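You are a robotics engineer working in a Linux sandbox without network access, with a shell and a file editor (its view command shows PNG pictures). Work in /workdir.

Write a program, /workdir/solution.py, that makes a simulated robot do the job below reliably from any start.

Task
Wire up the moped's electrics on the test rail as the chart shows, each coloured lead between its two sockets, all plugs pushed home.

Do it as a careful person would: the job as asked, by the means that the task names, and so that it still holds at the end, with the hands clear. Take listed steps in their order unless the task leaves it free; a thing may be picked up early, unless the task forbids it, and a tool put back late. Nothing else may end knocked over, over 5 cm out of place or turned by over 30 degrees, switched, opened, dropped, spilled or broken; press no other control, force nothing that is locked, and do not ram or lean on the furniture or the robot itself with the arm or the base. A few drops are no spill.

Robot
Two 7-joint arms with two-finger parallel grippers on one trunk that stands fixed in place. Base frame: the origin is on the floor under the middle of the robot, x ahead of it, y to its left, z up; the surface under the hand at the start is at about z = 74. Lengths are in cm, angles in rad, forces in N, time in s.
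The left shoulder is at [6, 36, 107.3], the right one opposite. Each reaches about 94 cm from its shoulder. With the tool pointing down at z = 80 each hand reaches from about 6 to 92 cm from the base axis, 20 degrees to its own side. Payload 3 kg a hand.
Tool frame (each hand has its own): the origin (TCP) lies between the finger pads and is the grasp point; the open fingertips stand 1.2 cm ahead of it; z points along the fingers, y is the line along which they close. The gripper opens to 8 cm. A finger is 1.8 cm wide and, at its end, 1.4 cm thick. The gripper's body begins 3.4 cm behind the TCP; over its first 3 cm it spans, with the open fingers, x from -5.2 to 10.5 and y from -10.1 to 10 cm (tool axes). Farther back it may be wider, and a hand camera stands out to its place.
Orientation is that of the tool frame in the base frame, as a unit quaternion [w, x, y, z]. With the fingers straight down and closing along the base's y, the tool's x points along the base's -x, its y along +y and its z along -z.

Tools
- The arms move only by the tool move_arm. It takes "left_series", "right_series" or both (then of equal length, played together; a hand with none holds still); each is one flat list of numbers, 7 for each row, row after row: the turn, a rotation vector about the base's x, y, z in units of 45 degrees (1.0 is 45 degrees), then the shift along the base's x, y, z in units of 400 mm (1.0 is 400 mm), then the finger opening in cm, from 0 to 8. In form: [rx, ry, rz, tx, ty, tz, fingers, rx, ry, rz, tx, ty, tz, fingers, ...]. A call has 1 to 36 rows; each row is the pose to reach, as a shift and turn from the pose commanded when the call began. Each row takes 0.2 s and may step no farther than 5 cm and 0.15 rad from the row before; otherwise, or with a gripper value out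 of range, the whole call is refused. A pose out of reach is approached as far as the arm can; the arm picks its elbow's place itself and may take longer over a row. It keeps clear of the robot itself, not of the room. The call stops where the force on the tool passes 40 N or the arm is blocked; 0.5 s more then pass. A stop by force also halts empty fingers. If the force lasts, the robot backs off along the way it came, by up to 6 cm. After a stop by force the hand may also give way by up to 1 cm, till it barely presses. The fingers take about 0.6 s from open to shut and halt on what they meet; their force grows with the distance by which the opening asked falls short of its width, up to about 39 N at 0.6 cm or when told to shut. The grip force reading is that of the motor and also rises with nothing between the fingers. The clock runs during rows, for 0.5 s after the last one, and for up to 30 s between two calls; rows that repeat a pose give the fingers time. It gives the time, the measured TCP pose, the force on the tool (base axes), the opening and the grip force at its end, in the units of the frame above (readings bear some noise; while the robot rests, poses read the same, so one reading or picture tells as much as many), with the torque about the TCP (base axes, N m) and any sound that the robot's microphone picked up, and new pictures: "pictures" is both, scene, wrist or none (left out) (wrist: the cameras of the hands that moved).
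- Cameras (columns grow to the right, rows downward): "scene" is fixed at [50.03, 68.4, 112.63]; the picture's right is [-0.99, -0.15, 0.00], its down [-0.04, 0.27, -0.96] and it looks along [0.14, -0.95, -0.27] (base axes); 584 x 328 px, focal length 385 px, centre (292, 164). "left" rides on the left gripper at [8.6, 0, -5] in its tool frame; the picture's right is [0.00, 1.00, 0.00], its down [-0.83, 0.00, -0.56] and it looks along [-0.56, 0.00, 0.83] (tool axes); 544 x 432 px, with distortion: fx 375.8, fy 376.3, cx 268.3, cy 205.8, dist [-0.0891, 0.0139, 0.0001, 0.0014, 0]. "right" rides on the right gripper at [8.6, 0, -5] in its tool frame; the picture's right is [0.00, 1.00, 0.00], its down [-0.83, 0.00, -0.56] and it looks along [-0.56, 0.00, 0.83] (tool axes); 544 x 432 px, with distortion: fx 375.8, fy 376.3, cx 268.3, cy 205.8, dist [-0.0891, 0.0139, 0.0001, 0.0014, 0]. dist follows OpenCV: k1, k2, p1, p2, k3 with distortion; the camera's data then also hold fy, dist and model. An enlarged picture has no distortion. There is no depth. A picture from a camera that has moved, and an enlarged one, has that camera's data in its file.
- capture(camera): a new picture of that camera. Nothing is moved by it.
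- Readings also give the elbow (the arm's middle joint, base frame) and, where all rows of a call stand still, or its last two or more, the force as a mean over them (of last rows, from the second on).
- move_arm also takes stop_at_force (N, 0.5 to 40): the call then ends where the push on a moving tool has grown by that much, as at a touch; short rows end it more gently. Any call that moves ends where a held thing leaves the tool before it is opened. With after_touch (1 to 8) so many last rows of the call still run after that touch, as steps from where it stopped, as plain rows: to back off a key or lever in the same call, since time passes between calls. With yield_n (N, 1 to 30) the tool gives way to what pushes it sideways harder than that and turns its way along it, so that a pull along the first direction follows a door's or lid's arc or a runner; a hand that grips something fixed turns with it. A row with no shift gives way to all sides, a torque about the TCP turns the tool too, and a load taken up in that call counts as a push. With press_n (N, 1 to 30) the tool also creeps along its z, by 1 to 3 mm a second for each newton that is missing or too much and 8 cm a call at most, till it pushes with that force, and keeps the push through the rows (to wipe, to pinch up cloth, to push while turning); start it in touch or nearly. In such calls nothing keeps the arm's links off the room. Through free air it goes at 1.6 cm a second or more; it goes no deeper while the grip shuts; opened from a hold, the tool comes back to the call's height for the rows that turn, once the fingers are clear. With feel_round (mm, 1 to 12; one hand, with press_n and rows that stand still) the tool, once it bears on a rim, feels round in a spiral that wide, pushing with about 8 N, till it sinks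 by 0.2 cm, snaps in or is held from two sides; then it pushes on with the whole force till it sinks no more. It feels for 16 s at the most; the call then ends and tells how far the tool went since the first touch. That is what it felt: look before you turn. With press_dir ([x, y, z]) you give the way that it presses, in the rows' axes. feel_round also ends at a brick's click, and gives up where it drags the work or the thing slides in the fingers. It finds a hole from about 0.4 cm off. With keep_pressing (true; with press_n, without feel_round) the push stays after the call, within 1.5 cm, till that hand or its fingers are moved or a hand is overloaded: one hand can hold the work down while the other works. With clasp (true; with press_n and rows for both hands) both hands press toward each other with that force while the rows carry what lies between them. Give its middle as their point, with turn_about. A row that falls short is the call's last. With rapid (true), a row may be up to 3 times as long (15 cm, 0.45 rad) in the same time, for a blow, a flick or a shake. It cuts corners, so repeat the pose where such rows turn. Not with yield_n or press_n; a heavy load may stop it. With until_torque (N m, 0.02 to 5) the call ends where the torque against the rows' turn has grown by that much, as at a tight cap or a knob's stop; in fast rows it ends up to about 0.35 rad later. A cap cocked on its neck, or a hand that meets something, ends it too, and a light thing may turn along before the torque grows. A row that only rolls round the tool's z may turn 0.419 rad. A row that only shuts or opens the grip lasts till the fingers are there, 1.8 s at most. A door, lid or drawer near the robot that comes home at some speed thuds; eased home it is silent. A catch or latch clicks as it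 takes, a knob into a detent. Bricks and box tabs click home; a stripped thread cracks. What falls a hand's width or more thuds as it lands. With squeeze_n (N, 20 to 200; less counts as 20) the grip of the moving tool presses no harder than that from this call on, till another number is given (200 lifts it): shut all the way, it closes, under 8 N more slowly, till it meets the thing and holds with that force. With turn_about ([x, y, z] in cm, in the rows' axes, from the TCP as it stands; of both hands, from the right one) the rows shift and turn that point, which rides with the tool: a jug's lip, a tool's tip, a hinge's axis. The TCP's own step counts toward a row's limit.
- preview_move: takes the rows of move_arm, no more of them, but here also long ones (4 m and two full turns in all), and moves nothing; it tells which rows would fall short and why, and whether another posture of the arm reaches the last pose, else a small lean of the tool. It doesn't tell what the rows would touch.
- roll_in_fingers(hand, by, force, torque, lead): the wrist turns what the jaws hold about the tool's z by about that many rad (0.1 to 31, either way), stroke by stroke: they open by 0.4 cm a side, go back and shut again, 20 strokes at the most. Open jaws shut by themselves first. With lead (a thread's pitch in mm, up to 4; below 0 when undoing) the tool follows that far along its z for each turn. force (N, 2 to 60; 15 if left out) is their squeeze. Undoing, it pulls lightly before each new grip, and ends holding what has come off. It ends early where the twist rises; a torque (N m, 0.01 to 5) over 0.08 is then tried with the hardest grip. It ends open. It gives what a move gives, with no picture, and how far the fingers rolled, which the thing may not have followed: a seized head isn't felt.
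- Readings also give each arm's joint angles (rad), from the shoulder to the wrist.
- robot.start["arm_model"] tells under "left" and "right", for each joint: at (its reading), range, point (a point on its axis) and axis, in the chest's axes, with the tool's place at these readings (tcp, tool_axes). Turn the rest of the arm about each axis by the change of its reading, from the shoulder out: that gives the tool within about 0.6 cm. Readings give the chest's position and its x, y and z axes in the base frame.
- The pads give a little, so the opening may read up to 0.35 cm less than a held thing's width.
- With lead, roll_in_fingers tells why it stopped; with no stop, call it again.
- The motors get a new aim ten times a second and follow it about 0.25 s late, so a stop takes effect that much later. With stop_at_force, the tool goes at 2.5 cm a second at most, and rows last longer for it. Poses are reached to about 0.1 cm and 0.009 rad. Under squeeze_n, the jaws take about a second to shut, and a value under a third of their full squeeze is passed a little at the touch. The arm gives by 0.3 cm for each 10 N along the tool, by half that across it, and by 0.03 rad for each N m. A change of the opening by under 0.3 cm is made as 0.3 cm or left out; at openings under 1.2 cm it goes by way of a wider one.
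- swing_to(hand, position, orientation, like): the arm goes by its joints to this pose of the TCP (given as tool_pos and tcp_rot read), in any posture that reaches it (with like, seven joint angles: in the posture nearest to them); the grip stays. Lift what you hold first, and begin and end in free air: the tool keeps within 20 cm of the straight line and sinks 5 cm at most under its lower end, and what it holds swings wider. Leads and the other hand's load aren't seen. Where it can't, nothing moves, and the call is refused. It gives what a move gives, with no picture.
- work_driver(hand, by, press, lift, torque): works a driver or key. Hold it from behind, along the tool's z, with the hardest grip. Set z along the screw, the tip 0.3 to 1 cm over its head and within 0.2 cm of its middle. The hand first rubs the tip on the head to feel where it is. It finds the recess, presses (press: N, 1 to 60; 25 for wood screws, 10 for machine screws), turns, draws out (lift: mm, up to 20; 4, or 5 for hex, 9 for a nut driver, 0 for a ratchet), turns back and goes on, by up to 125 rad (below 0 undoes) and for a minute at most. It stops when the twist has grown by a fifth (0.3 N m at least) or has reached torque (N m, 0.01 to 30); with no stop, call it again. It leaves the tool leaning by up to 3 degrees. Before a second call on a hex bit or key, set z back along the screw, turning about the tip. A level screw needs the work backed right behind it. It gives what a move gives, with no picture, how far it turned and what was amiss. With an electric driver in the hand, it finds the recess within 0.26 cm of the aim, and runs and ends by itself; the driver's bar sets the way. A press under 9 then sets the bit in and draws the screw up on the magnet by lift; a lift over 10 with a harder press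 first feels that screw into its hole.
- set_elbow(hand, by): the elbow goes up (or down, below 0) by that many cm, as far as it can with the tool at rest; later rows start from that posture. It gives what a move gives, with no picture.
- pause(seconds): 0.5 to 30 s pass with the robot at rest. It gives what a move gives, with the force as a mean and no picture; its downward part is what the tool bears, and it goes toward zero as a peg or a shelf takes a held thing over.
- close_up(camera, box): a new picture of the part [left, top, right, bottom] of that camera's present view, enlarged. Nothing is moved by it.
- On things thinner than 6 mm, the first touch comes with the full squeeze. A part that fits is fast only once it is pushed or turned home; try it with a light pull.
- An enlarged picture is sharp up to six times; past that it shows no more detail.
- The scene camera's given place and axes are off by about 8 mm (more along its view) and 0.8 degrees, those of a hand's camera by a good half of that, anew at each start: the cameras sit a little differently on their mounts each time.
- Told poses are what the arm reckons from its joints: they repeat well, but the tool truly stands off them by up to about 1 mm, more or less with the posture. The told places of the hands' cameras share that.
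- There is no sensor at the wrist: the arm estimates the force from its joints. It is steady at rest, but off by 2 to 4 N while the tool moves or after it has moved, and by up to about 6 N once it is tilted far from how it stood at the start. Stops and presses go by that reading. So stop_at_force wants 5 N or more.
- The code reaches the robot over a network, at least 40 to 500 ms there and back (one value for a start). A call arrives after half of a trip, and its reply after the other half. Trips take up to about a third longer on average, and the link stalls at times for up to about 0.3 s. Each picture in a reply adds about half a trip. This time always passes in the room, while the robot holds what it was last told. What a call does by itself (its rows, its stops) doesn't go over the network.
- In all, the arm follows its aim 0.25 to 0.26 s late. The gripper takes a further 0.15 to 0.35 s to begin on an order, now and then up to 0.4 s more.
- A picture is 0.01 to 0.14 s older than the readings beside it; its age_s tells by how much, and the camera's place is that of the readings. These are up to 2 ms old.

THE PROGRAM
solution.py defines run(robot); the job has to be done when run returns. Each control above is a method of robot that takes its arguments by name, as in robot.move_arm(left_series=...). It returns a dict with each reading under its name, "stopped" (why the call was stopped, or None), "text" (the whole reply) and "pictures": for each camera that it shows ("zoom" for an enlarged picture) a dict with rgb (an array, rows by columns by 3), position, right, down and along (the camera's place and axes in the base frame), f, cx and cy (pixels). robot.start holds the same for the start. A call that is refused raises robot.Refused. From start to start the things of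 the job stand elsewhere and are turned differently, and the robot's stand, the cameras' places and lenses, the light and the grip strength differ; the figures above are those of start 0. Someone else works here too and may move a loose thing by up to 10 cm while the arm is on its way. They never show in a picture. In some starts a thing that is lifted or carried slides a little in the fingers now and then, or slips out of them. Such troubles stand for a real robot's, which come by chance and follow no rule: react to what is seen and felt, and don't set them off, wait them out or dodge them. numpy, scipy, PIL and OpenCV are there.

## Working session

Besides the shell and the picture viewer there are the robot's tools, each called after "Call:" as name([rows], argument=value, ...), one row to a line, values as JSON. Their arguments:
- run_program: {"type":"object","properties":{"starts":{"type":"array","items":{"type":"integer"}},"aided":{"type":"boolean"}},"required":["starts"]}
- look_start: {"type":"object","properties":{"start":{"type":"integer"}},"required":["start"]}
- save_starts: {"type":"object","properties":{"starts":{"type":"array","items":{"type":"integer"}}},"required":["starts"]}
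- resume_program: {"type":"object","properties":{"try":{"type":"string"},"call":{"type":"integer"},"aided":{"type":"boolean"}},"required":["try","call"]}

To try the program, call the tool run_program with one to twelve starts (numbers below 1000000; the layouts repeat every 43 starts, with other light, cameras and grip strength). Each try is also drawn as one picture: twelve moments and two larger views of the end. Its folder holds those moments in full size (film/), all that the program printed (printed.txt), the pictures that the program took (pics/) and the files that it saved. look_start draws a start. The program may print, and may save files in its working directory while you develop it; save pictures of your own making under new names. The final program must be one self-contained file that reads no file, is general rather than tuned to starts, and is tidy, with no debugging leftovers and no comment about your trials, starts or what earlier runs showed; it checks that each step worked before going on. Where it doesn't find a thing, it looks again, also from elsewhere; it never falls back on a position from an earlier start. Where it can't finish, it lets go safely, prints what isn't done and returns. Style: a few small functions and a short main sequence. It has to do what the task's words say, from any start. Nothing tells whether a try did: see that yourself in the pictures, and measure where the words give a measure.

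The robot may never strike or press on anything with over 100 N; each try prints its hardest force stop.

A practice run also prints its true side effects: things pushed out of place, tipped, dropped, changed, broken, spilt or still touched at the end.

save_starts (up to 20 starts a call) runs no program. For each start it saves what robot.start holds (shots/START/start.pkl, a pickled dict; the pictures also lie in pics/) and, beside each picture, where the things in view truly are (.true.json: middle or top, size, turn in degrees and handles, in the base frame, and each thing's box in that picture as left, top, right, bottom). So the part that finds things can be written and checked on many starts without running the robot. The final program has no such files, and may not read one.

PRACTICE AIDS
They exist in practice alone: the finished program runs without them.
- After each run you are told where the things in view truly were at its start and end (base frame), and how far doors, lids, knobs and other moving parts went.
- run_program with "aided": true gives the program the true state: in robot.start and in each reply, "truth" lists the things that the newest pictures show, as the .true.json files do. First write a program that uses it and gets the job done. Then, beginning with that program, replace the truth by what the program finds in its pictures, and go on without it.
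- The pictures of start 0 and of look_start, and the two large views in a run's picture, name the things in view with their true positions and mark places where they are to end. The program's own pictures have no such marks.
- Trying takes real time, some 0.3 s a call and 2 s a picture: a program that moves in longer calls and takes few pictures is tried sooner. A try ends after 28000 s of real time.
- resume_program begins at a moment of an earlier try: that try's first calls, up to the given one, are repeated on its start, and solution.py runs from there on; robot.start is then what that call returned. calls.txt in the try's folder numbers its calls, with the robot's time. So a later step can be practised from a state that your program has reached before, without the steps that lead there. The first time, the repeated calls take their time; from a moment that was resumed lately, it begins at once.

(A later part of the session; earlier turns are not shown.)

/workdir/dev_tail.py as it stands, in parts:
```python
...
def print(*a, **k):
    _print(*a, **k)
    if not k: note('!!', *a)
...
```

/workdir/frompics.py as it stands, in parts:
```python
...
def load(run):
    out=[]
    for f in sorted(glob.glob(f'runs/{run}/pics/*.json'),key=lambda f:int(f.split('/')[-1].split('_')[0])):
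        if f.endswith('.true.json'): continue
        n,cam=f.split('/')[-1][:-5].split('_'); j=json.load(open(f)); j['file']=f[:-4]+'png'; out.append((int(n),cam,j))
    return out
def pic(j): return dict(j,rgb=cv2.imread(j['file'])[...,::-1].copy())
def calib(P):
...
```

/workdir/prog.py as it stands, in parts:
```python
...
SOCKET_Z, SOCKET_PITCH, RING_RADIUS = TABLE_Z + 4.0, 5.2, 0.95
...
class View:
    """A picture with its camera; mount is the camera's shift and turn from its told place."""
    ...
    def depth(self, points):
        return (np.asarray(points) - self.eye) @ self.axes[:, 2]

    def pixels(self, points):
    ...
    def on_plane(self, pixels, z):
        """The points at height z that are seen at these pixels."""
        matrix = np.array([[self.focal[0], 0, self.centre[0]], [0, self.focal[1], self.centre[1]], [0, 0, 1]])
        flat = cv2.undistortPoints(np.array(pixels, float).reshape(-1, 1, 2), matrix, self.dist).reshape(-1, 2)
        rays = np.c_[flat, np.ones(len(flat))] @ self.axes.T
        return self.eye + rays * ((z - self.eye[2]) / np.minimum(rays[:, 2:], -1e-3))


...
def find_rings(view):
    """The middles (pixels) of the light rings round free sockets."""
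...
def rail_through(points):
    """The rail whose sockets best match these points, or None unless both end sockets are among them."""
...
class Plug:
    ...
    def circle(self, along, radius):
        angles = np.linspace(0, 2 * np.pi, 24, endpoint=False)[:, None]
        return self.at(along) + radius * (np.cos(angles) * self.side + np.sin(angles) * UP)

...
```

Call:
run_program(starts=[2044,2045,2012,2013,2014,2015,2016,2017,2018,2019,2020,2021])

```text
start 2044: the program ran to its end; ended at 747 s after 455 calls; force stops 1, the hardest at 45 N; side effects: none; picture: runs/035_start2044/film.png
truly, at the start (base frame, cm): blue lead middle [58.9, 7.1, 74.3]; blue plug middle [68.6, 12.4, 74.6], turned -74.0 degrees; blue plug middle [69.9, 7.8, 74.6], turned -74.0 degrees; yellow lead middle [64.7, -23.2, 74.4]; yellow plug middle [75.7, -19.1, 74.7], turned -78.0 degrees; yellow plug middle [74.9, -23.5, 74.7], turned -79.0 degrees; green lead middle [59.9, -0.2, 74.3]; green plug middle [70.2, 3.9, 74.6], turned -81.0 degrees; green plug middle [70.9, -0.8, 74.6], turned -81.0 degrees; white lead middle [64.6, -30.1, 74.4]; white plug middle [75.6, -30.4, 74.6], turned -103.0 degrees; white plug middle [74.6, -35.0, 74.6], turned -105.0 degrees; red lead middle [65.2, -15.4, 74.3]; red plug middle [74.5, -9.4, 74.6], turned -70.0 degrees; red plug middle [76.1, -14.0, 74.6], turned -70.0 degrees
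truly, at the end (base frame, cm): blue lead middle [68.0, 11.7, 76.1]; blue plug middle [78.4, 13.4, 78.0], turned -90.0 degrees; blue plug middle [78.4, 8.2, 78.0], turned -90.0 degrees; yellow lead middle [68.1, -2.5, 76.1]; yellow plug middle [78.4, 3.0, 78.0], turned -90.0 degrees; yellow plug middle [78.4, -7.4, 78.0], turned -90.0 degrees; green lead middle [68.0, -7.5, 76.1]; green plug middle [78.4, -2.2, 78.0], turned -90.0 degrees; green plug middle [78.4, -12.6, 78.0], turned -90.0 degrees; white lead middle [68.1, -22.5, 76.0]; white plug middle [78.4, -17.8, 78.0], turned -90.0 degrees; white plug middle [78.4, -28.2, 78.0], turned -90.0 degrees; red lead middle [68.1, -29.0, 76.0]; red plug middle [78.4, -23.0, 78.0], turned -90.0 degrees; red plug middle [78.4, -33.4, 78.0], turned -90.0 degrees; new bush middle [59.5, 44.0, 75.2], turned -90.0 degrees
All ten plugs are home.

start 2045: the program ran to its end; ended at 72 s after 51 calls; force stops 0; side effects: none; picture: runs/035_start2045/film.png
truly, at the start (base frame, cm): blue lead middle [56.3, 9.0, 74.3]; blue plug middle [66.5, 13.2, 74.6], turned -80.0 degrees; blue plug middle [67.3, 8.4, 74.6], turned -80.0 degrees; yellow lead middle [57.2, -21.3, 74.3]; yellow plug middle [67.5, -17.2, 74.6], turned -81.0 degrees; yellow plug middle [68.2, -21.9, 74.6], turned -81.0 degrees; green lead middle [60.2, 0.5, 74.3]; green plug middle [71.0, 3.2, 74.6], turned -89.0 degrees; green plug middle [71.1, -1.6, 74.6], turned -89.0 degrees; white lead middle [61.6, -36.6, 74.3]; white plug middle [71.7, -32.0, 74.6], turned -78.0 degrees; white plug middle [72.6, -36.7, 74.6], turned -78.0 degrees; red lead middle [62.7, -14.4, 74.3]; red plug middle [72.9, -10.9, 74.6], turned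 -79.0 degrees; red plug middle [73.8, -15.7, 74.6], turned -79.0 degrees; new bush middle [59.5, 38.0, 75.2], turned -90.0 degrees
truly, at the end (base frame, cm): blue lead middle [56.3, 9.0, 74.3]; blue plug middle [66.5, 13.2, 74.6], turned -80.0 degrees; blue plug middle [67.3, 8.4, 74.6], turned -80.0 degrees; yellow lead middle [57.2, -21.3, 74.3]; yellow plug middle [67.5, -17.2, 74.6], turned -81.0 degrees; yellow plug middle [68.2, -21.9, 74.6], turned -81.0 degrees; green lead middle [60.2, 0.5, 74.3]; green plug middle [71.0, 3.2, 74.6], turned -89.0 degrees; green plug middle [71.1, -1.6, 74.6], turned -89.0 degrees; white lead middle [61.6, -36.6, 74.3]; white plug middle [71.7, -32.0, 74.6], turned -78.0 degrees; white plug middle [72.6, -36.7, 74.6], turned -78.0 degrees; red lead middle [62.7, -14.4, 74.3]; red plug middle [72.9, -10.9, 74.6], turned -79.0 degrees; red plug middle [73.8, -15.7, 74.6], turned -79.0 degrees; new bush middle [59.5, 44.0, 75.2], turned -90.0 degrees
Setback: the right camera does not show the sockets well enough
Not done: no plug was seen home in COIL, SPARK, POWER, HORN, FEED, BEEP, DIP, REAR, HEAD, TAIL

start 2012: the program ran to its end; ended at 731 s after 437 calls; force stops 0; side effects: none; picture: runs/035_start2012/film.png
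truly, at the start (base frame, cm): blue lead middle [55.4, 27.7, 74.3]; blue plug middle [66.0, 24.4, 74.6], turned -120.0 degrees; blue plug middle [63.6, 20.2, 74.6], turned -120.0 degrees; yellow lead middle [54.5, -11.5, 74.3]; yellow plug middle [65.1, -8.5, 74.6], turned -87.0 degrees; yellow plug middle [65.3, -13.3, 74.6], turned -87.0 degrees; green lead middle [60.9, 17.5, 74.3]; green plug middle [72.2, 18.0, 74.6], turned -107.0 degrees; green plug middle [70.9, 13.4, 74.6], turned -106.0 degrees; white lead middle [61.9, -17.8, 74.3]; white plug middle [71.7, -12.1, 74.6], turned -84.0 degrees; white plug middle [72.2, -16.9, 74.6], turned -84.0 degrees; red lead middle [54.4, 1.6, 74.3]; red plug middle [64.7, 5.5, 74.6], turned -82.0 degrees; red plug middle [65.4, 0.8, 74.6], turned -82.0 degrees; new bush middle [60.5, 48.0, 75.2], turned -90.0 degrees
truly, at the end (base frame, cm): blue lead middle [62.9, 20.5, 76.1]; blue plug middle [73.4, 23.4, 78.0], turned -90.0 degrees; blue plug middle [73.4, 18.2, 78.0], turned -90.0 degrees; yellow lead middle [63.0, 8.0, 76.1]; yellow plug middle [73.4, 13.0, 78.0], turned -90.0 degrees; yellow plug middle [73.4, 2.6, 78.0], turned -90.0 degrees; green lead middle [63.1, 1.9, 76.0]; green plug middle [73.4, 7.8, 78.0], turned -90.0 degrees; green plug middle [73.4, -2.6, 78.0], turned -90.0 degrees; white lead middle [63.3, -14.0, 76.0]; white plug middle [73.4, -7.8, 78.0], turned -90.0 degrees; white plug middle [73.4, -18.2, 78.0], turned -90.0 degrees; red lead middle [63.1, -18.9, 76.1]; red plug middle [73.4, -13.0, 78.0], turned -90.0 degrees; red plug middle [73.4, -23.4, 78.0], turned -90.0 degrees; new bush middle [54.5, 48.0, 75.2], turned -90.0 degrees
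All ten plugs are home.

start 2013: the program ran to its end; ended at 769 s after 491 calls; force stops 1, the hardest at 40 N; side effects: none; picture: runs/035_start2013/film.png
truly, at the start (base frame, cm): blue lead middle [50.8, 23.4, 74.3]; blue plug middle [61.1, 27.3, 74.6], turned -82.0 degrees; blue plug middle [61.8, 22.6, 74.6], turned -82.0 degrees; yellow lead middle [54.6, -5.8, 74.3]; yellow plug middle [65.2, -2.8, 74.6], turned -87.0 degrees; yellow plug middle [65.5, -7.6, 74.6], turned -87.0 degrees; green lead middle [59.3, 14.7, 74.4]; green plug middle [70.7, 16.7, 74.6], turned -88.0 degrees; green plug middle [69.4, 13.3, 74.6], turned -84.0 degrees; white lead middle [58.8, -14.8, 74.3]; white plug middle [69.7, -12.9, 74.6], turned -93.0 degrees; white plug middle [69.5, -17.7, 74.6], turned -93.0 degrees; red lead middle [56.5, 9.0, 74.4]; red plug middle [67.2, 6.5, 74.6], turned -110.0 degrees; red plug middle [65.3, 2.6, 74.6], turned -116.0 degrees; wiring chart middle [92.5, 10.6, 95.8], turned -88.0 degrees
truly, at the end (base frame, cm): blue lead middle [62.9, 26.1, 76.1]; blue plug middle [73.4, 28.4, 78.0], turned -90.0 degrees; blue plug middle [73.4, 23.2, 78.0], turned -90.0 degrees; yellow lead middle [70.1, 16.8, 77.0]; yellow plug middle [73.4, 18.0, 78.0], turned 90.0 degrees; yellow plug middle [73.4, 7.6, 78.0], turned -90.0 degrees; green lead middle [63.1, 7.5, 76.0]; green plug middle [73.4, 12.8, 78.0], turned -90.0 degrees; green plug middle [73.4, 2.4, 78.0], turned -90.0 degrees; white lead middle [63.0, -8.0, 76.0]; white plug middle [73.4, -2.8, 78.0], turned -90.0 degrees; white plug middle [73.4, -13.2, 78.0], turned -90.0 degrees; red lead middle [63.1, -13.7, 76.1]; red plug middle [73.4, -8.0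, 78.0], turned -90.0 degrees; red plug middle [73.4, -18.4, 78.0], turned -90.0 degrees; new bush middle [54.5, 53.0, 75.2], turned -90.0 degrees
All ten plugs are home.

start 2014: the program ran to its end; ended at 717 s after 459 calls; force stops 0; side effects: none; picture: runs/035_start2014/film.png
truly, at the start (base frame, cm): blue lead middle [52.2, 19.0, 74.3]; blue plug middle [62.6, 22.9, 74.6], turned -82.0 degrees; blue plug middle [63.2, 18.1, 74.6], turned -82.0 degrees; yellow lead middle [61.4, -14.6, 74.3]; yellow plug middle [69.0, -6.3, 74.6], turned -57.0 degrees; yellow plug middle [71.5, -10.6, 74.6], turned -53.0 degrees; green lead middle [58.7, 12.6, 74.3]; green plug middle [69.6, 14.5, 74.6], turned -93.0 degrees; green plug middle [69.4, 9.7, 74.6], turned -93.0 degrees; white lead middle [58.8, -16.5, 74.5]; white plug middle [70.6, -16.3, 74.7], turned -101.0 degrees; white plug middle [67.8, -22.2, 74.6], turned -103.0 degrees; red lead middle [59.9, 2.4, 74.3]; red plug middle [71.0, 2.8, 74.6], turned -101.0 degrees; red plug middle [70.1, -1.9, 74.6], turned -101.0 degrees; new bush middle [60.5, 48.0, 75.2], turned -90.0 degrees
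truly, at the end (base frame, cm): blue lead middle [63.0, 21.7, 76.1]; blue plug middle [73.4, 23.4, 78.0], turned -90.0 degrees; blue plug middle [73.4, 18.2, 78.0], turned -90.0 degrees; yellow lead middle [63.0, 8.0, 76.1]; yellow plug middle [73.4, 13.0, 78.0], turned -90.0 degrees; yellow plug middle [73.4, 2.6, 78.0], turned -90.0 degrees; green lead middle [63.0, 2.7, 76.1]; green plug middle [73.4, 7.8, 78.0], turned -90.0 degrees; green plug middle [73.4, -2.6, 78.0], turned -90.0 degrees; white lead middle [63.1, -12.3, 76.0]; white plug middle [73.4, -7.8, 78.0], turned -90.0 degrees; white plug middle [73.5, -18.2, 78.0], turned -90.0 degrees; red lead middle [63.1, -18.6, 76.1]; red plug middle [73.5, -13.0, 78.0], turned -90.0 degrees; red plug middle [73.4, -23.4, 78.0], turned -90.0 degrees; new bush middle [54.5, 48.0, 75.2], turned -90.0 degrees
All ten plugs are home.

start 2015: the program ran to its end; ended at 858 s after 456 calls; force stops 2, the hardest at 49 N; side effects: none; picture: runs/035_start2015/film.png
truly, at the start (base frame, cm): blue lead middle [51.1, 25.6, 74.3]; blue plug middle [61.9, 28.0, 74.6], turned -90.0 degrees; blue plug middle [61.9, 23.2, 74.6], turned -90.0 degrees; yellow lead middle [61.1, -8.7, 74.3]; yellow plug middle [70.3, -2.6, 74.6], turned -69.0 degrees; yellow plug middle [72.0, -7.1, 74.6], turned -69.0 degrees; green lead middle [59.1, 19.9, 74.3]; green plug middle [70.1, 21.6, 74.6], turned -94.0 degrees; green plug middle [69.8, 16.8, 74.6], turned -93.0 degrees; white lead middle [57.3, -19.2, 74.3]; white plug middle [65.1, -11.3, 74.6], turned -57.0 degrees; white plug middle [67.7, -15.4, 74.6], turned -57.0 degrees; red lead middle [58.7, 7.7, 74.3]; red plug middle [69.7, 7.2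, 74.6], turned -105.0 degrees; red plug middle [68.5, 2.6, 74.6], turned -105.0 degrees; new bush middle [54.5, 53.0, 75.2], turned -90.0 degrees
truly, at the end (base frame, cm): blue lead middle [62.9, 26.1, 76.1]; blue plug middle [73.4, 28.4, 78.0], turned -90.0 degrees; blue plug middle [73.4, 23.2, 78.0], turned -90.0 degrees; yellow lead middle [63.1, 12.3, 76.0]; yellow plug middle [73.4, 18.0, 78.0], turned -90.0 degrees; yellow plug middle [73.4, 7.6, 78.0], turned -90.0 degrees; green lead middle [63.0, 7.7, 76.1]; green plug middle [73.4, 12.8, 78.0], turned -90.0 degrees; green plug middle [73.4, 2.4, 78.0], turned -90.0 degrees; white lead middle [63.0, -7.8, 76.1]; white plug middle [73.4, -2.8, 78.0], turned -90.0 degrees; white plug middle [73.4, -13.2, 78.0], turned -90.0 degrees; red lead middle [63.1, -13.6, 76.1]; red plug middle [73.4, -8.0, 78.0], turned -90.0 degrees; red plug middle [73.5, -18.4, 78.0], turned -90.0 degrees; new bush middle [54.5, 53.0, 75.2], turned -90.0 degrees
All ten plugs are home.

start 2016: the program ran to its end; ended at 2621 s after 1501 calls; force stops 0; side effects: none; picture: runs/035_start2016/film.png
truly, at the start (base frame, cm): blue lead middle [54.8, 24.3, 74.3]; blue plug middle [65.8, 23.1, 74.6], turned -108.0 degrees; blue plug middle [64.3, 18.6, 74.6], turned -108.0 degrees; yellow lead middle [60.7, -9.8, 74.5]; yellow plug middle [71.5, -6.9, 74.6], turned -87.0 degrees; yellow plug middle [71.4, -11.8, 74.6], turned -88.0 degrees; green lead middle [55.9, 15.4, 74.3]; green plug middle [66.1, 11.1, 74.6], turned -126.0 degrees; green plug middle [63.3, 7.2, 74.6], turned -126.0 degrees; white lead middle [52.3, -19.1, 74.3]; white plug middle [63.2, -16.8, 74.6], turned -91.0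 degrees; white plug middle [63.1, -21.6, 74.6], turned -91.0 degrees; red lead middle [59.2, -5.4, 74.3]; red plug middle [67.6, 1.7, 74.6], turned -62.0 degrees; red plug middle [69.2, -1.2, 74.6], turned -55.0 degrees; wiring chart middle [90.7, -9.3, 95.8], turned -86.0 degrees
truly, at the end (base frame, cm): blue lead middle [62.9, 21.1, 76.1]; yellow lead middle [63.1, 7.8, 76.1]; yellow plug middle [73.4, 13.0, 78.0], turned -90.0 degrees; yellow plug middle [73.4, 2.6, 78.0], turned -90.0 degrees; green lead middle [59.1, 2.8, 75.1]; green plug middle [73.4, 7.8, 78.0], turned -90.0 degrees; green plug middle [59.6, -11.8, 74.7], turned -144.0 degrees; white lead middle [35.1, -12.0, 74.3]; white plug middle [44.9, -7.6, 74.7], turned -85.0 degrees; white plug middle [46.7, -13.2, 74.7], turned -90.0 degrees; red lead middle [40.8, 10.3, 74.5]; red plug middle [39.0, 0.2, 74.6], turned -177.0 degrees; red plug middle [37.1, 0.4, 74.7], turned 156.0 degrees; new bush middle [54.5, 48.0, 75.2], turned -90.0 degrees; new bush middle [60.5, 48.0, 75.2], turned -90.0 degrees; new bush middle [60.5, 54.0, 75.2], turned -90.0 degrees
ack: the red plug is not where it was
Setback: the red plug is not where it was
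Setback: the white plug is not where it was
Setback: the white plug is not where it was
Setback: the white lead is not where it was
Setback: the red plug is not where it was
Setback: the red plug is not where it was
Setback: the red plug is not where it was
Setback: the white plug is not where it was
Setback: the white plug is not where it was
Setback: the white lead is not where it was
Setback: the white plug is not where it was
Setback: the white plug is not where it was
Setback: the red plug is not where it was
Setback: the red plug is not where it was
Setback: the red plug is not where it was
Setback: the white lead is not where it was
Setback: the white plug is not where it was
Setback: the white plug is not where it was
Setback: the white lead is not where it was
Setback: the white plug is not where it was
Setback: the red plug is not where it was
Setback: the red plug is not where it was
Setback: the red plug is not where it was
Setback: the red plug is not where it was
Setback: the white plug is not where it was
Setback: the white lead is not where it was
Setback: the white plug is not where it was
Setback: the white plug is not where it was
Setback: the white lead is not where it was
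Setback: the red plug is not where it was
Setback: the red plug is not where it was
Setback: the fingers shut to 0.00 cm, which is not what they came for
Setback: the red plug is not where it was
Setback: the white plug is not where it was
Setback: the white plug is not where it was
Setback: the white lead is not where it was
Setback: the white plug is not where it was
Setback: the white plug is not where it was
Setback: the red plug is not where it was
Setback: the red plug is not where it was
Setback: the red plug is not where it was
Setback: the white plug is not where it was
Setback: the white plug is not where it was
Setback: the white plug is not where it was
Setback: the red plug is not where it was
Setback: the red plug is not where it was
Setback: the red plug is not where it was
Setback: the fingers came down on something
Setback: the white plug is not where it was
Setback: the fingers came down on something
Setback: the right hand did not get to its place (stopped in row 2 (right hand): the force on the tool changed by as much as was asked; the commanded pose now lies on the row's line, as far along as the tool got)
Not done: no plug was seen home in BEEP, DIP, REAR, HEAD, TAIL

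start 2017: the program ran to its end; ended at 685 s after 432 calls; force stops 1, the hardest at 40 N; side effects: none; picture: runs/035_start2017/film.png
truly, at the start (base frame, cm): blue lead middle [57.9, 26.5, 74.3]; blue plug middle [67.8, 21.6, 74.6], turned -129.0 degrees; blue plug middle [64.8, 17.8, 74.6], turned -129.0 degrees; yellow lead middle [58.5, -9.4, 74.3]; yellow plug middle [69.5, -8.5, 74.6], turned -98.0 degrees; yellow plug middle [68.8, -13.2, 74.6], turned -98.0 degrees; green lead middle [60.8, 14.3, 74.3]; green plug middle [71.9, 16.8, 74.6], turned -103.0 degrees; green plug middle [70.9, 12.1, 74.6], turned -103.0 degrees; white lead middle [49.5, -14.8, 74.3]; white plug middle [60.1, -17.8, 74.6], turned -118.0 degrees; white plug middle [57.9, -22.0, 74.6], turned -118.0 degrees; red lead middle [57.8, 3.3, 74.3]; red plug middle [68.8, 3.7, 74.6], turned -101.0 degrees; red plug middle [67.9, -1.0, 74.6], turned -101.0 degrees
truly, at the end (base frame, cm): blue lead middle [63.0, 21.9, 76.1]; blue plug middle [73.4, 23.4, 78.0], turned -90.0 degrees; blue plug middle [73.4, 18.2, 78.0], turned -90.0 degrees; yellow lead middle [63.1, 8.5, 76.1]; yellow plug middle [73.4, 13.0, 78.0], turned -90.0 degrees; yellow plug middle [73.4, 2.6, 78.0], turned -90.0 degrees; green lead middle [63.3, 1.1, 76.0]; green plug middle [73.4, 7.8, 78.0], turned -90.0 degrees; green plug middle [73.4, -2.6, 78.0], turned -90.0 degrees; white lead middle [63.0, -12.8, 76.0]; white plug middle [73.5, -7.8, 78.0], turned -90.0 degrees; white plug middle [73.4, -18.2, 78.0], turned -90.0 degrees; red lead middle [63.0, -18.3, 76.1]; red plug middle [73.5, -13.0, 78.0], turned -90.0 degrees; red plug middle [73.4, -23.4, 78.0], turned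 -90.0 degrees; new bush middle [54.5, 48.0, 75.2], turned -90.0 degrees
All ten plugs are home.

start 2018: the program ran to its end; ended at 817 s after 477 calls; force stops 2, the hardest at 46 N; side effects: none; picture: runs/035_start2018/film.png
truly, at the start (base frame, cm): blue lead middle [52.6, 19.8, 74.3]; blue plug middle [63.5, 21.9, 74.6], turned -90.0 degrees; blue plug middle [63.4, 17.0, 74.6], turned -92.0 degrees; yellow lead middle [58.3, -11.0, 74.3]; yellow plug middle [69.0, -8.4, 74.6], turned -89.0 degrees; yellow plug middle [69.1, -13.2, 74.6], turned -89.0 degrees; green lead middle [55.7, 12.4, 74.3]; green plug middle [66.8, 11.0, 74.6], turned -110.0 degrees; green plug middle [64.9, 6.6, 74.6], turned -111.0 degrees; white lead middle [60.5, -25.6, 74.3]; white plug middle [71.5, -24.4, 74.6], turned -96.0 degrees; white plug middle [71.0, -29.2, 74.6], turned -96.0 degrees; red lead middle [60.0, -2.6, 74.3]; red plug middle [70.3, 1.3, 74.6], turned -82.0 degrees; red plug middle [71.0, -3.4, 74.6], turned -82.0 degrees
truly, at the end (base frame, cm): blue lead middle [63.0, 21.7, 76.1]; blue plug middle [73.4, 23.4, 78.0], turned -90.0 degrees; blue plug middle [73.4, 18.2, 78.0], turned -90.0 degrees; yellow lead middle [63.0, 8.0, 76.1]; yellow plug middle [73.4, 13.0, 78.0], turned -90.0 degrees; yellow plug middle [73.4, 2.6, 78.0], turned -90.0 degrees; green lead middle [63.0, 2.7, 76.1]; green plug middle [73.4, 7.8, 78.0], turned -90.0 degrees; green plug middle [73.4, -2.6, 78.0], turned -90.0 degrees; white lead middle [63.1, -12.3, 76.0]; white plug middle [73.4, -7.8, 78.0], turned -90.0 degrees; white plug middle [73.4, -18.2, 78.0], turned -90.0 degrees; red lead middle [63.1, -18.9, 76.0]; red plug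 middle [73.4, -13.0, 78.0], turned -90.0 degrees; red plug middle [73.4, -23.4, 78.0], turned -90.0 degrees; new bush middle [54.5, 48.0, 75.2], turned -90.0 degrees
All ten plugs are home.

start 2019: the program ran to its end; ended at 755 s after 475 calls; force stops 0; side effects: none; picture: runs/035_start2019/film.png
truly, at the start (base frame, cm): blue lead middle [60.8, 31.5, 74.3]; blue plug middle [71.6, 28.8, 74.6], turned -116.0 degrees; blue plug middle [69.4, 24.5, 74.6], turned -116.0 degrees; yellow lead middle [56.2, -0.3, 74.3]; yellow plug middle [66.2, -4.9, 74.6], turned -127.0 degrees; yellow plug middle [63.3, -8.7, 74.6], turned -127.0 degrees; green lead middle [55.4, 10.5, 74.3]; green plug middle [64.8, 16.4, 74.6], turned -71.0 degrees; green plug middle [66.3, 11.9, 74.7], turned -73.0 degrees; white lead middle [57.5, -16.7, 74.3]; white plug middle [68.4, -18.0, 74.6], turned -109.0 degrees; white plug middle [66.9, -22.5, 74.6], turned -109.0 degrees; red lead middle [57.5, 7.9, 74.4]; red plug middle [68.7, 7.0, 74.6], turned -106.0 degrees; red plug middle [66.9, 2.5, 74.6], turned -104.0 degrees; new bush middle [54.5, 53.0, 75.2], turned -90.0 degrees
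truly, at the end (base frame, cm): blue lead middle [63.0, 25.0, 76.1]; blue plug middle [73.4, 28.4, 78.0], turned -90.0 degrees; blue plug middle [73.4, 23.2, 78.0], turned -90.0 degrees; yellow lead middle [63.1, 13.7, 76.1]; yellow plug middle [73.4, 18.0, 78.0], turned -90.0 degrees; yellow plug middle [73.4, 7.6, 78.0], turned -90.0 degrees; green lead middle [63.1, 7.9, 76.0]; green plug middle [73.4, 12.8, 78.0], turned -90.0 degrees; green plug middle [73.4, 2.4, 78.0], turned -90.0 degrees; white lead middle [63.0, -7.9, 76.1]; white plug middle [73.4, -2.8, 78.0], turned -90.0 degrees; white plug middle [73.4, -13.2, 78.0], turned -90.0 degrees; red lead middle [63.0, -13.0, 76.1]; red plug middle [73.4, -8.0, 78.0], turned -90.0 degrees; red plug middle [73.5, -18.4, 78.0], turned -90.0 degrees; new bush middle [54.5, 53.0, 75.2], turned -90.0 degrees
All ten plugs are home.

start 2020: the program ran to its end; ended at 785 s after 430 calls; force stops 0; side effects: none; picture: runs/035_start2020/film.png
truly, at the start (base frame, cm): blue lead middle [50.3, 8.7, 74.3]; blue plug middle [61.1, 10.9, 74.6], turned -91.0 degrees; blue plug middle [61.0, 6.1, 74.6], turned -91.0 degrees; yellow lead middle [62.4, -9.7, 74.3]; yellow plug middle [73.2, -10.9, 74.6], turned -107.0 degrees; yellow plug middle [72.0, -15.6, 74.6], turned -110.0 degrees; green lead middle [64.7, 4.2, 74.5]; green plug middle [76.3, 6.8, 74.6], turned -85.0 degrees; green plug middle [74.5, 1.7, 74.6], turned -83.0 degrees; white lead middle [65.2, -26.3, 74.3]; white plug middle [75.6, -22.7, 74.6], turned -83.0 degrees; white plug middle [76.2, -27.5, 74.6], turned -83.0 degrees; red lead middle [61.8, -2.0, 74.3]; red plug middle [73.4, -1.4, 74.6], turned -91.0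 degrees; red plug middle [71.3, -5.5, 74.6], turned -97.0 degrees; wiring chart middle [96.3, 2.1, 95.8], turned -93.0 degrees
truly, at the end (base frame, cm): blue lead middle [67.9, 16.5, 76.1]; blue plug middle [78.4, 18.4, 78.0], turned -90.0 degrees; blue plug middle [78.4, 13.2, 78.0], turned -90.0 degrees; yellow lead middle [68.1, 3.7, 76.0]; yellow plug middle [78.4, 8.0, 78.0], turned -90.0 degrees; yellow plug middle [78.4, -2.4, 78.0], turned -90.0 degrees; green lead middle [68.1, -2.4, 76.0]; green plug middle [78.4, 2.8, 78.0], turned -90.0 degrees; green plug middle [78.4, -7.6, 78.0], turned -90.0 degrees; white lead middle [68.0, -18.0, 76.1]; white plug middle [78.5, -12.8, 78.0], turned -90.0 degrees; white plug middle [78.5, -23.2, 78.0], turned -90.0 degrees; red lead middle [68.0, -23.3, 76.1]; red plug middle [78.5, -18.0, 78.0], turned -90.0 degrees; red plug middle [78.5, -28.4, 78.0], turned -90.0 degrees; new bush middle [59.5, 43.0, 75.2], turned -90.0 degrees
All ten plugs are home.

start 2021: the program ran to its end; ended at 669 s after 440 calls; force stops 0; side effects: none; picture: runs/035_start2021/film.png
truly, at the start (base frame, cm): blue lead middle [56.9, 13.1, 74.3]; blue plug middle [67.7, 15.2, 74.6], turned -92.0 degrees; blue plug middle [67.6, 10.4, 74.6], turned -92.0 degrees; yellow lead middle [54.3, -22.6, 74.3]; yellow plug middle [65.1, -20.4, 74.6], turned -91.0 degrees; yellow plug middle [65.0, -25.2, 74.6], turned -91.0 degrees; green lead middle [55.8, 6.0, 74.3]; green plug middle [66.8, 5.3, 74.6], turned -106.0 degrees; green plug middle [65.5, 0.7, 74.6], turned -106.0 degrees; white lead middle [57.7, -36.1, 74.3]; white plug middle [66.2, -29.1, 74.6], turned -63.0 degrees; white plug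 middle [68.4, -33.4, 74.6], turned -63.0 degrees; red lead middle [54.5, -7.1, 74.3]; red plug middle [65.5, -6.9, 74.6], turned -101.0 degrees; red plug middle [64.5, -11.6, 74.6], turned -101.0 degrees; new bush middle [60.5, 38.0, 75.2], turned -90.0 degrees
truly, at the end (base frame, cm): blue lead middle [62.9, 10.6, 76.2]; blue plug middle [73.4, 13.4, 78.0], turned -90.0 degrees; blue plug middle [73.4, 8.2, 78.0], turned -90.0 degrees; yellow lead middle [63.0, -2.0, 76.1]; yellow plug middle [73.4, 3.0, 78.0], turned -90.0 degrees; yellow plug middle [73.4, -7.4, 78.0], turned -90.0 degrees; green lead middle [63.0, -7.3, 76.1]; green plug middle [73.4, -2.2, 78.0], turned -90.0 degrees; green plug middle [73.5, -12.6, 78.0], turned -90.0 degrees; white lead middle [63.0, -22.9, 76.0]; white plug middle [73.5, -17.8, 78.0], turned -90.0 degrees; white plug middle [73.5, -28.2, 78.0], turned -90.0 degrees; red lead middle [63.4, -29.4, 76.2]; red plug middle [73.5, -23.0, 78.0], turned -90.0 degrees; red plug middle [73.5, -33.4, 78.0], turned -90.0 degrees; new bush middle [54.5, 38.0, 75.2], turned -90.0 degrees
Setback: the red plug sits badly in the fingers
All ten plugs are home.
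```

```bash
cd /workdir; cat frompics.py; ls runs/035_start2045/pics/*.png | tr '\n' ' '; echo; head -20 runs/035_start2016/printed.txt; ls runs/035_start2016/pics/0[0-4]*.png | sed 's/.*\///' | tr '\n' ' '
```

```text
"""Rebuilds the calibration and the benches of a try from its pics/ folder."""
import glob,json,cv2,numpy as np
from prog import *
def load(run):
    out=[]
    for f in sorted(glob.glob(f'runs/{run}/pics/*.json'),key=lambda f:int(f.split('/')[-1].split('_')[0])):
        if f.endswith('.true.json'): continue
        n,cam=f.split('/')[-1][:-5].split('_'); j=json.load(open(f)); j['file']=f[:-4]+'png'; out.append((int(n),cam,j))
    return out
def pic(j): return dict(j,rgb=cv2.imread(j['file'])[...,::-1].copy())
def calib(P):
    L=[(n,j) for n,c,j in P if c=='left' and n>0]; R=[(n,j) for n,c,j in P if c=='right' and n>0]
    pts=np.zeros((0,3)); rail=None
    for n,c,j in P:
        if n==0 or c not in('left','zoom'): continue
        v=View(pic(j)); r=find_rings(v)
        if len(r): pts=np.r_[pts,v.on_plane(r,SOCKET_Z)]
        rail=rail_through(pts)
        if rail is not None: break
    return {'left':calibrate([View(pic(j)) for k,j in L if k>n][:5],rail),'right':calibrate([View(pic(j)) for k,j in R][:5],rail)}
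def benches(run):
    P=load(run); M=calib(P); rail=M['left'][0]; seq=[]; out=[]
    for n,c,j in P:
        if c in('left','right') and n>0 and j['position'][2]>112 and abs(j['along'][2])>0.9:
            seq.append((n,c,j))
            if len(seq)==4: out.append(seq); seq=[]
        else: seq=[]
    def make(i):
        b=Bench([View(pic(j),M[c][1]) for n,c,j in out[i]],rail,set()); b.filled={s for s in range(10) if b.shows_plug(s)}; b.last=out[i][-1][0]; return b
    return M,len(out),make
runs/035_start2045/pics/000_left.png runs/035_start2045/pics/000_right.png runs/035_start2045/pics/000_scene.png runs/035_start2045/pics/003_left.png runs/035_start2045/pics/004_zoom.png runs/035_start2045/pics/005_zoom.png runs/035_start2045/pics/008_left.png runs/035_start2045/pics/010_left.png runs/035_start2045/pics/012_left.png runs/035_start2045/pics/015_left.png runs/035_start2045/pics/017_left.png runs/035_start2045/pics/022_right.png runs/035_start2045/pics/025_right.png runs/035_start2045/pics/027_right.png runs/035_start2045/pics/030_right.png runs/035_start2045/pics/032_right.png runs/035_start2045/pics/034_right.png runs/035_start2045/pics/037_right.png runs/035_start2045/pics/039_right.png runs/035_start2045/pics/042_right.png runs/035_start2045/pics/044_right.png runs/035_start2045/pics/047_right.png runs/035_start2045/pics/050_right.png runs/035_start2045/pics/052_right.png runs/035_start2045/pics/055_right.png runs/035_start2045/pics/057_right.png 
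Setback: the fingers came down on something
Setback: the fingers came down on something
Setback: the white lead is not where it was
Setback: the white plug is not where it was
Setback: the white plug is not where it was
Setback: the fingers came down on something
Setback: the white lead is not where it was
Setback: the red plug is not where it was
Setback: the red plug is not where it was
Setback: the red lead is not where it was
Setback: the red plug is not where it was
Setback: the red plug is not where it was
Setback: the white plug is not where it was
Setback: the white plug is not where it was
Setback: the white lead is not where it was
Setback: the red plug is not where it was
Setback: the red plug is not where it was
Setback: the red plug is not where it was
Setback: the white plug is not where it was
Setback: the white plug is not where it was
000_left.png 000_right.png 000_scene.png 003_left.png 004_zoom.png 005_zoom.png 008_left.png 010_left.png 013_left.png 015_left.png 018_left.png 023_right.png 025_right.png 028_right.png 030_right.png 032_right.png 035_right.png 037_right.png 040_left.png 042_left.png 048_right.png 
```

```bash
cd /workdir && cat > t40.py <<'E'
import sys
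from frompics import *
np.set_printoptions(precision=3,suppress=True,linewidth=160)
rows=[]
for run in sys.argv[1:]:
    P=load(run)
    for side in ('left','right'):
        V=[View(pic(j)) for n,c,j in P if c==side and n>0]
        V=V[1:6] if side=='left' else V[:5]
        ims=[]
        for v in V:
            r=find_rings(v); im=v.rgb.copy()
            for p in r: cv2.circle(im,tuple(int(a) for a in p),22,(255,0,0),1)
            ims.append(im); print(run,side,len(r),end=' | ')
        print()
        if side=='right': rows.append(np.hstack(ims[:3])); rows.append(np.hstack(ims[3:]+[ims[0]*0]))
    try:
        M=calib(P)
        for k,(r,m) in M.items(): print(k,r.middle,r.yaw,m)
    except Exception as e: print(e)
cv2.imwrite('tmp/a.png',np.vstack(rows)[...,::-1])
E
python3 t40.py 035_start2045 035_start2016
```

```text
035_start2045 left 8 | 035_start2045 left 9 | 035_start2045 left 7 | 035_start2045 left 5 | 035_start2045 left 6 | 
035_start2045 right 9 | 035_start2045 right 9 | 035_start2045 right 7 | 035_start2045 right 5 | 035_start2045 right 5 | 
left [79.541 -9.888 78.   ] 0.0015328836053116592 [ 0.858  0.022  0.405  0.007  0.003 -0.003]
right [80.031 -9.597 78.   ] -0.00031010961071647173 [ 0.002  0.259 -0.187 -0.003 -0.001 -0.001]
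035_start2016 left 8 | 035_start2016 left 8 | 035_start2016 left 7 | 035_start2016 left 5 | 035_start2016 left 6 | 
035_start2016 right 8 | 035_start2016 right 9 | 035_start2016 right 7 | 035_start2016 right 5 | 035_start2016 right 5 | 
left [74.503  0.013 78.   ] -0.002615419611608227 [ 0.878 -0.063  0.534  0.004  0.     0.004]
right [75.085 -0.63  78.   ] -0.038256624445559384 [-1.44  -0.56   0.722 -0.026  0.03   0.026]
```

View /workdir/tmp/a.png

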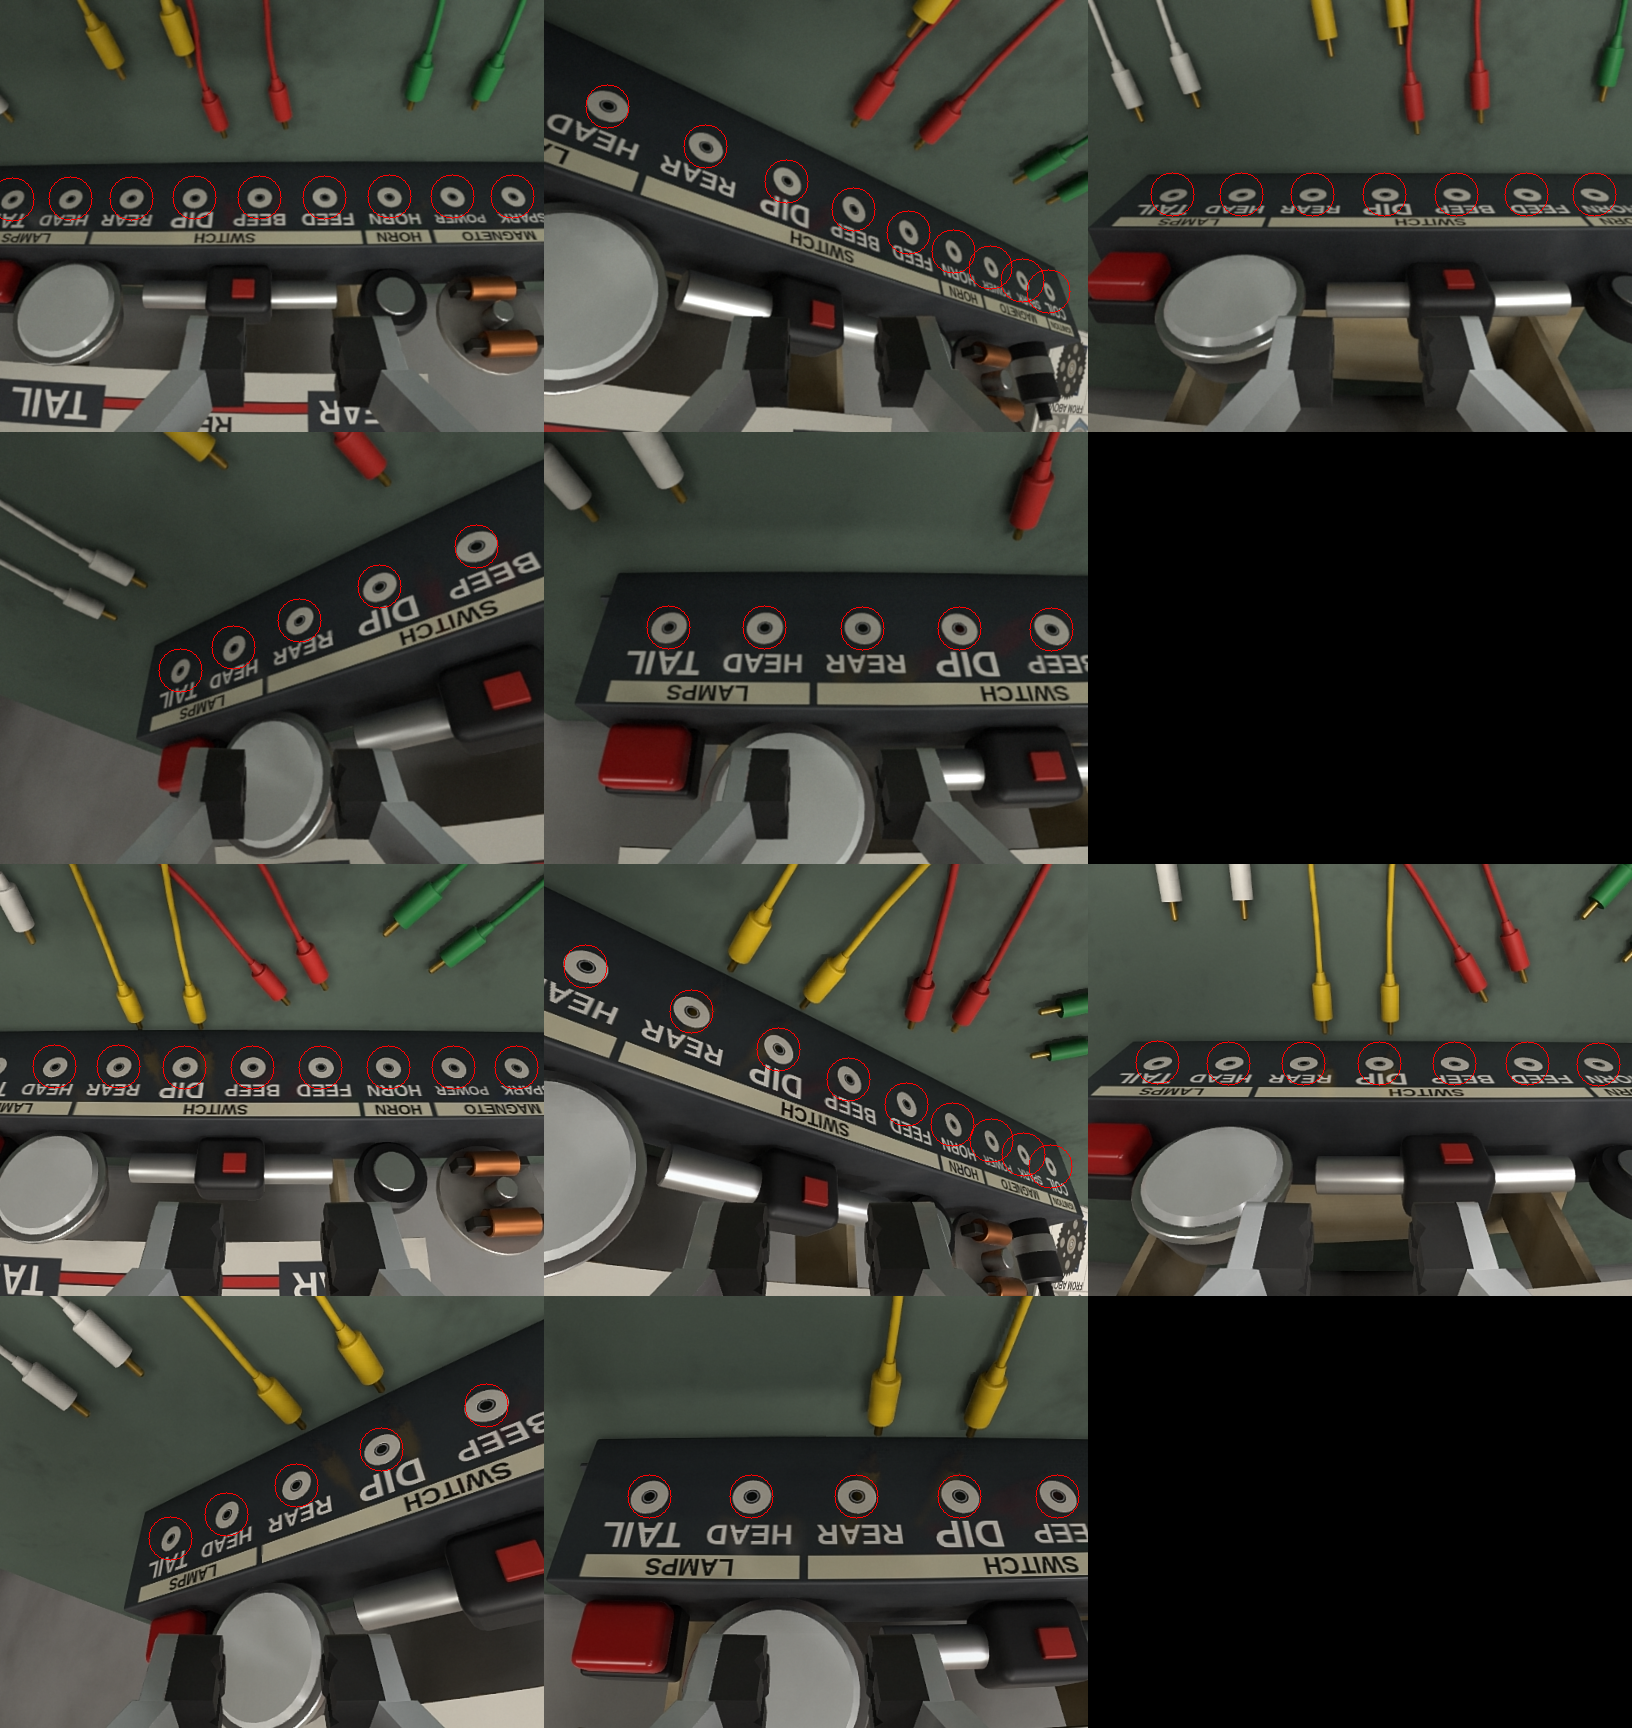

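```bash
cd /workdir && cat > t41.py <<'E'
import sys
from frompics import *
np.set_printoptions(precision=2,suppress=True,linewidth=160)
for run in sys.argv[1:]:
    P=load(run); pts=np.zeros((0,3))
    for n,c,j in P:
        if n==0 or c not in('left','zoom'): continue
        v=View(pic(j)); r=find_rings(v)
        if len(r): pts=np.r_[pts,v.on_plane(r,SOCKET_Z)]
        rail=rail_through(pts)
        if rail is not None: break
    good=calib(P)['left'][0]
    print(run,'rough',rail.middle,round(rail.yaw,4),'left-calibrated',good.middle)
    for v in [View(pic(j)) for n,c,j in P if c=='right' and n>0][:5]:
        out=[]
        for p in sorted(find_rings(v),key=lambda p:-p[0]):
            g=[np.linalg.norm(v.pixels(r.sockets)-p,axis=1)*v.depth(r.sockets)/v.focal[0] for r in (rail,good)]
            out.append(f"{g[0].argmin()}:{g[0].min():.1f}/{g[1].argmin()}:{g[1].min():.1f}")
        print('  ',' '.join(out))
E
python3 t41.py 035_start2045 035_start2016; ls runs | sed 's/_.*//' | sort | uniq -c | tr '\n' ' '; nproc
```

```text
035_start2045 rough [ 80.04 -11.04  78.  ] -0.0053 left-calibrated [79.54 -9.89 78.  ]
   1:1.9/1:0.5 2:1.9/2:0.5 3:1.9/3:0.6 4:1.9/4:0.6 5:1.8/5:0.7 6:1.8/6:0.7 7:1.7/7:0.7 8:1.7/8:0.8 9:1.6/9:0.8
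   0:1.7/0:0.5 0:1.6/1:0.6 2:1.7/2:0.6 3:1.7/3:0.6 4:1.8/4:0.6 5:1.8/5:0.6 6:1.8/6:0.7 7:1.9/7:0.7 8:1.8/8:0.7
   3:1.8/3:0.5 4:1.8/4:0.5 5:1.8/5:0.6 6:1.8/6:0.6 7:1.8/7:0.6 8:1.8/8:0.7 9:1.7/9:0.7
   5:1.7/5:0.4 6:1.6/6:0.5 7:1.5/7:0.6 8:1.4/8:0.6 9:1.4/9:0.7
   5:1.7/5:0.4 6:1.7/6:0.4 7:1.7/7:0.5 8:1.7/8:0.6 9:1.6/9:0.6
035_start2016 rough [74.95 -1.08 78.  ] 0.0042 left-calibrated [74.5   0.01 78.  ]
   1:2.0/1:0.9 2:1.9/2:0.7 3:1.7/3:0.5 4:1.4/4:0.3 5:1.2/5:0.2 6:0.9/6:0.2 7:0.6/7:0.3 8:0.4/8:0.5
   0:1.7/0:1.0 0:1.2/1:0.9 1:1.5/2:0.8 3:1.6/3:0.6 4:1.5/4:0.4 5:1.4/5:0.2 6:1.2/6:0.0 7:0.9/7:0.3 8:0.6/8:0.6
   3:1.9/3:0.8 4:1.8/4:0.6 5:1.6/5:0.4 6:1.3/6:0.2 7:1.1/7:0.1 8:0.8/8:0.3 9:0.6/9:0.5
   5:2.0/5:0.8 6:1.6/6:0.5 7:1.1/7:0.3 8:0.7/8:0.2 9:0.4/9:0.3
   5:2.0/5:0.7 6:1.7/6:0.5 7:1.4/7:0.2 8:0.9/8:0.1 9:0.5/9:0.4
      1 005       1 006       1 007       6 008       2 009       3 010       2 011       4 012       1 013       1 014       8 015       1 016       1 017       1 018       8 019      12 020       1 021       8 022       8 023       5 024      12 025      11 026       1 027       1 028       1 029       1 030      10 031      12 032       2 033      12 034      12 035 2
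```

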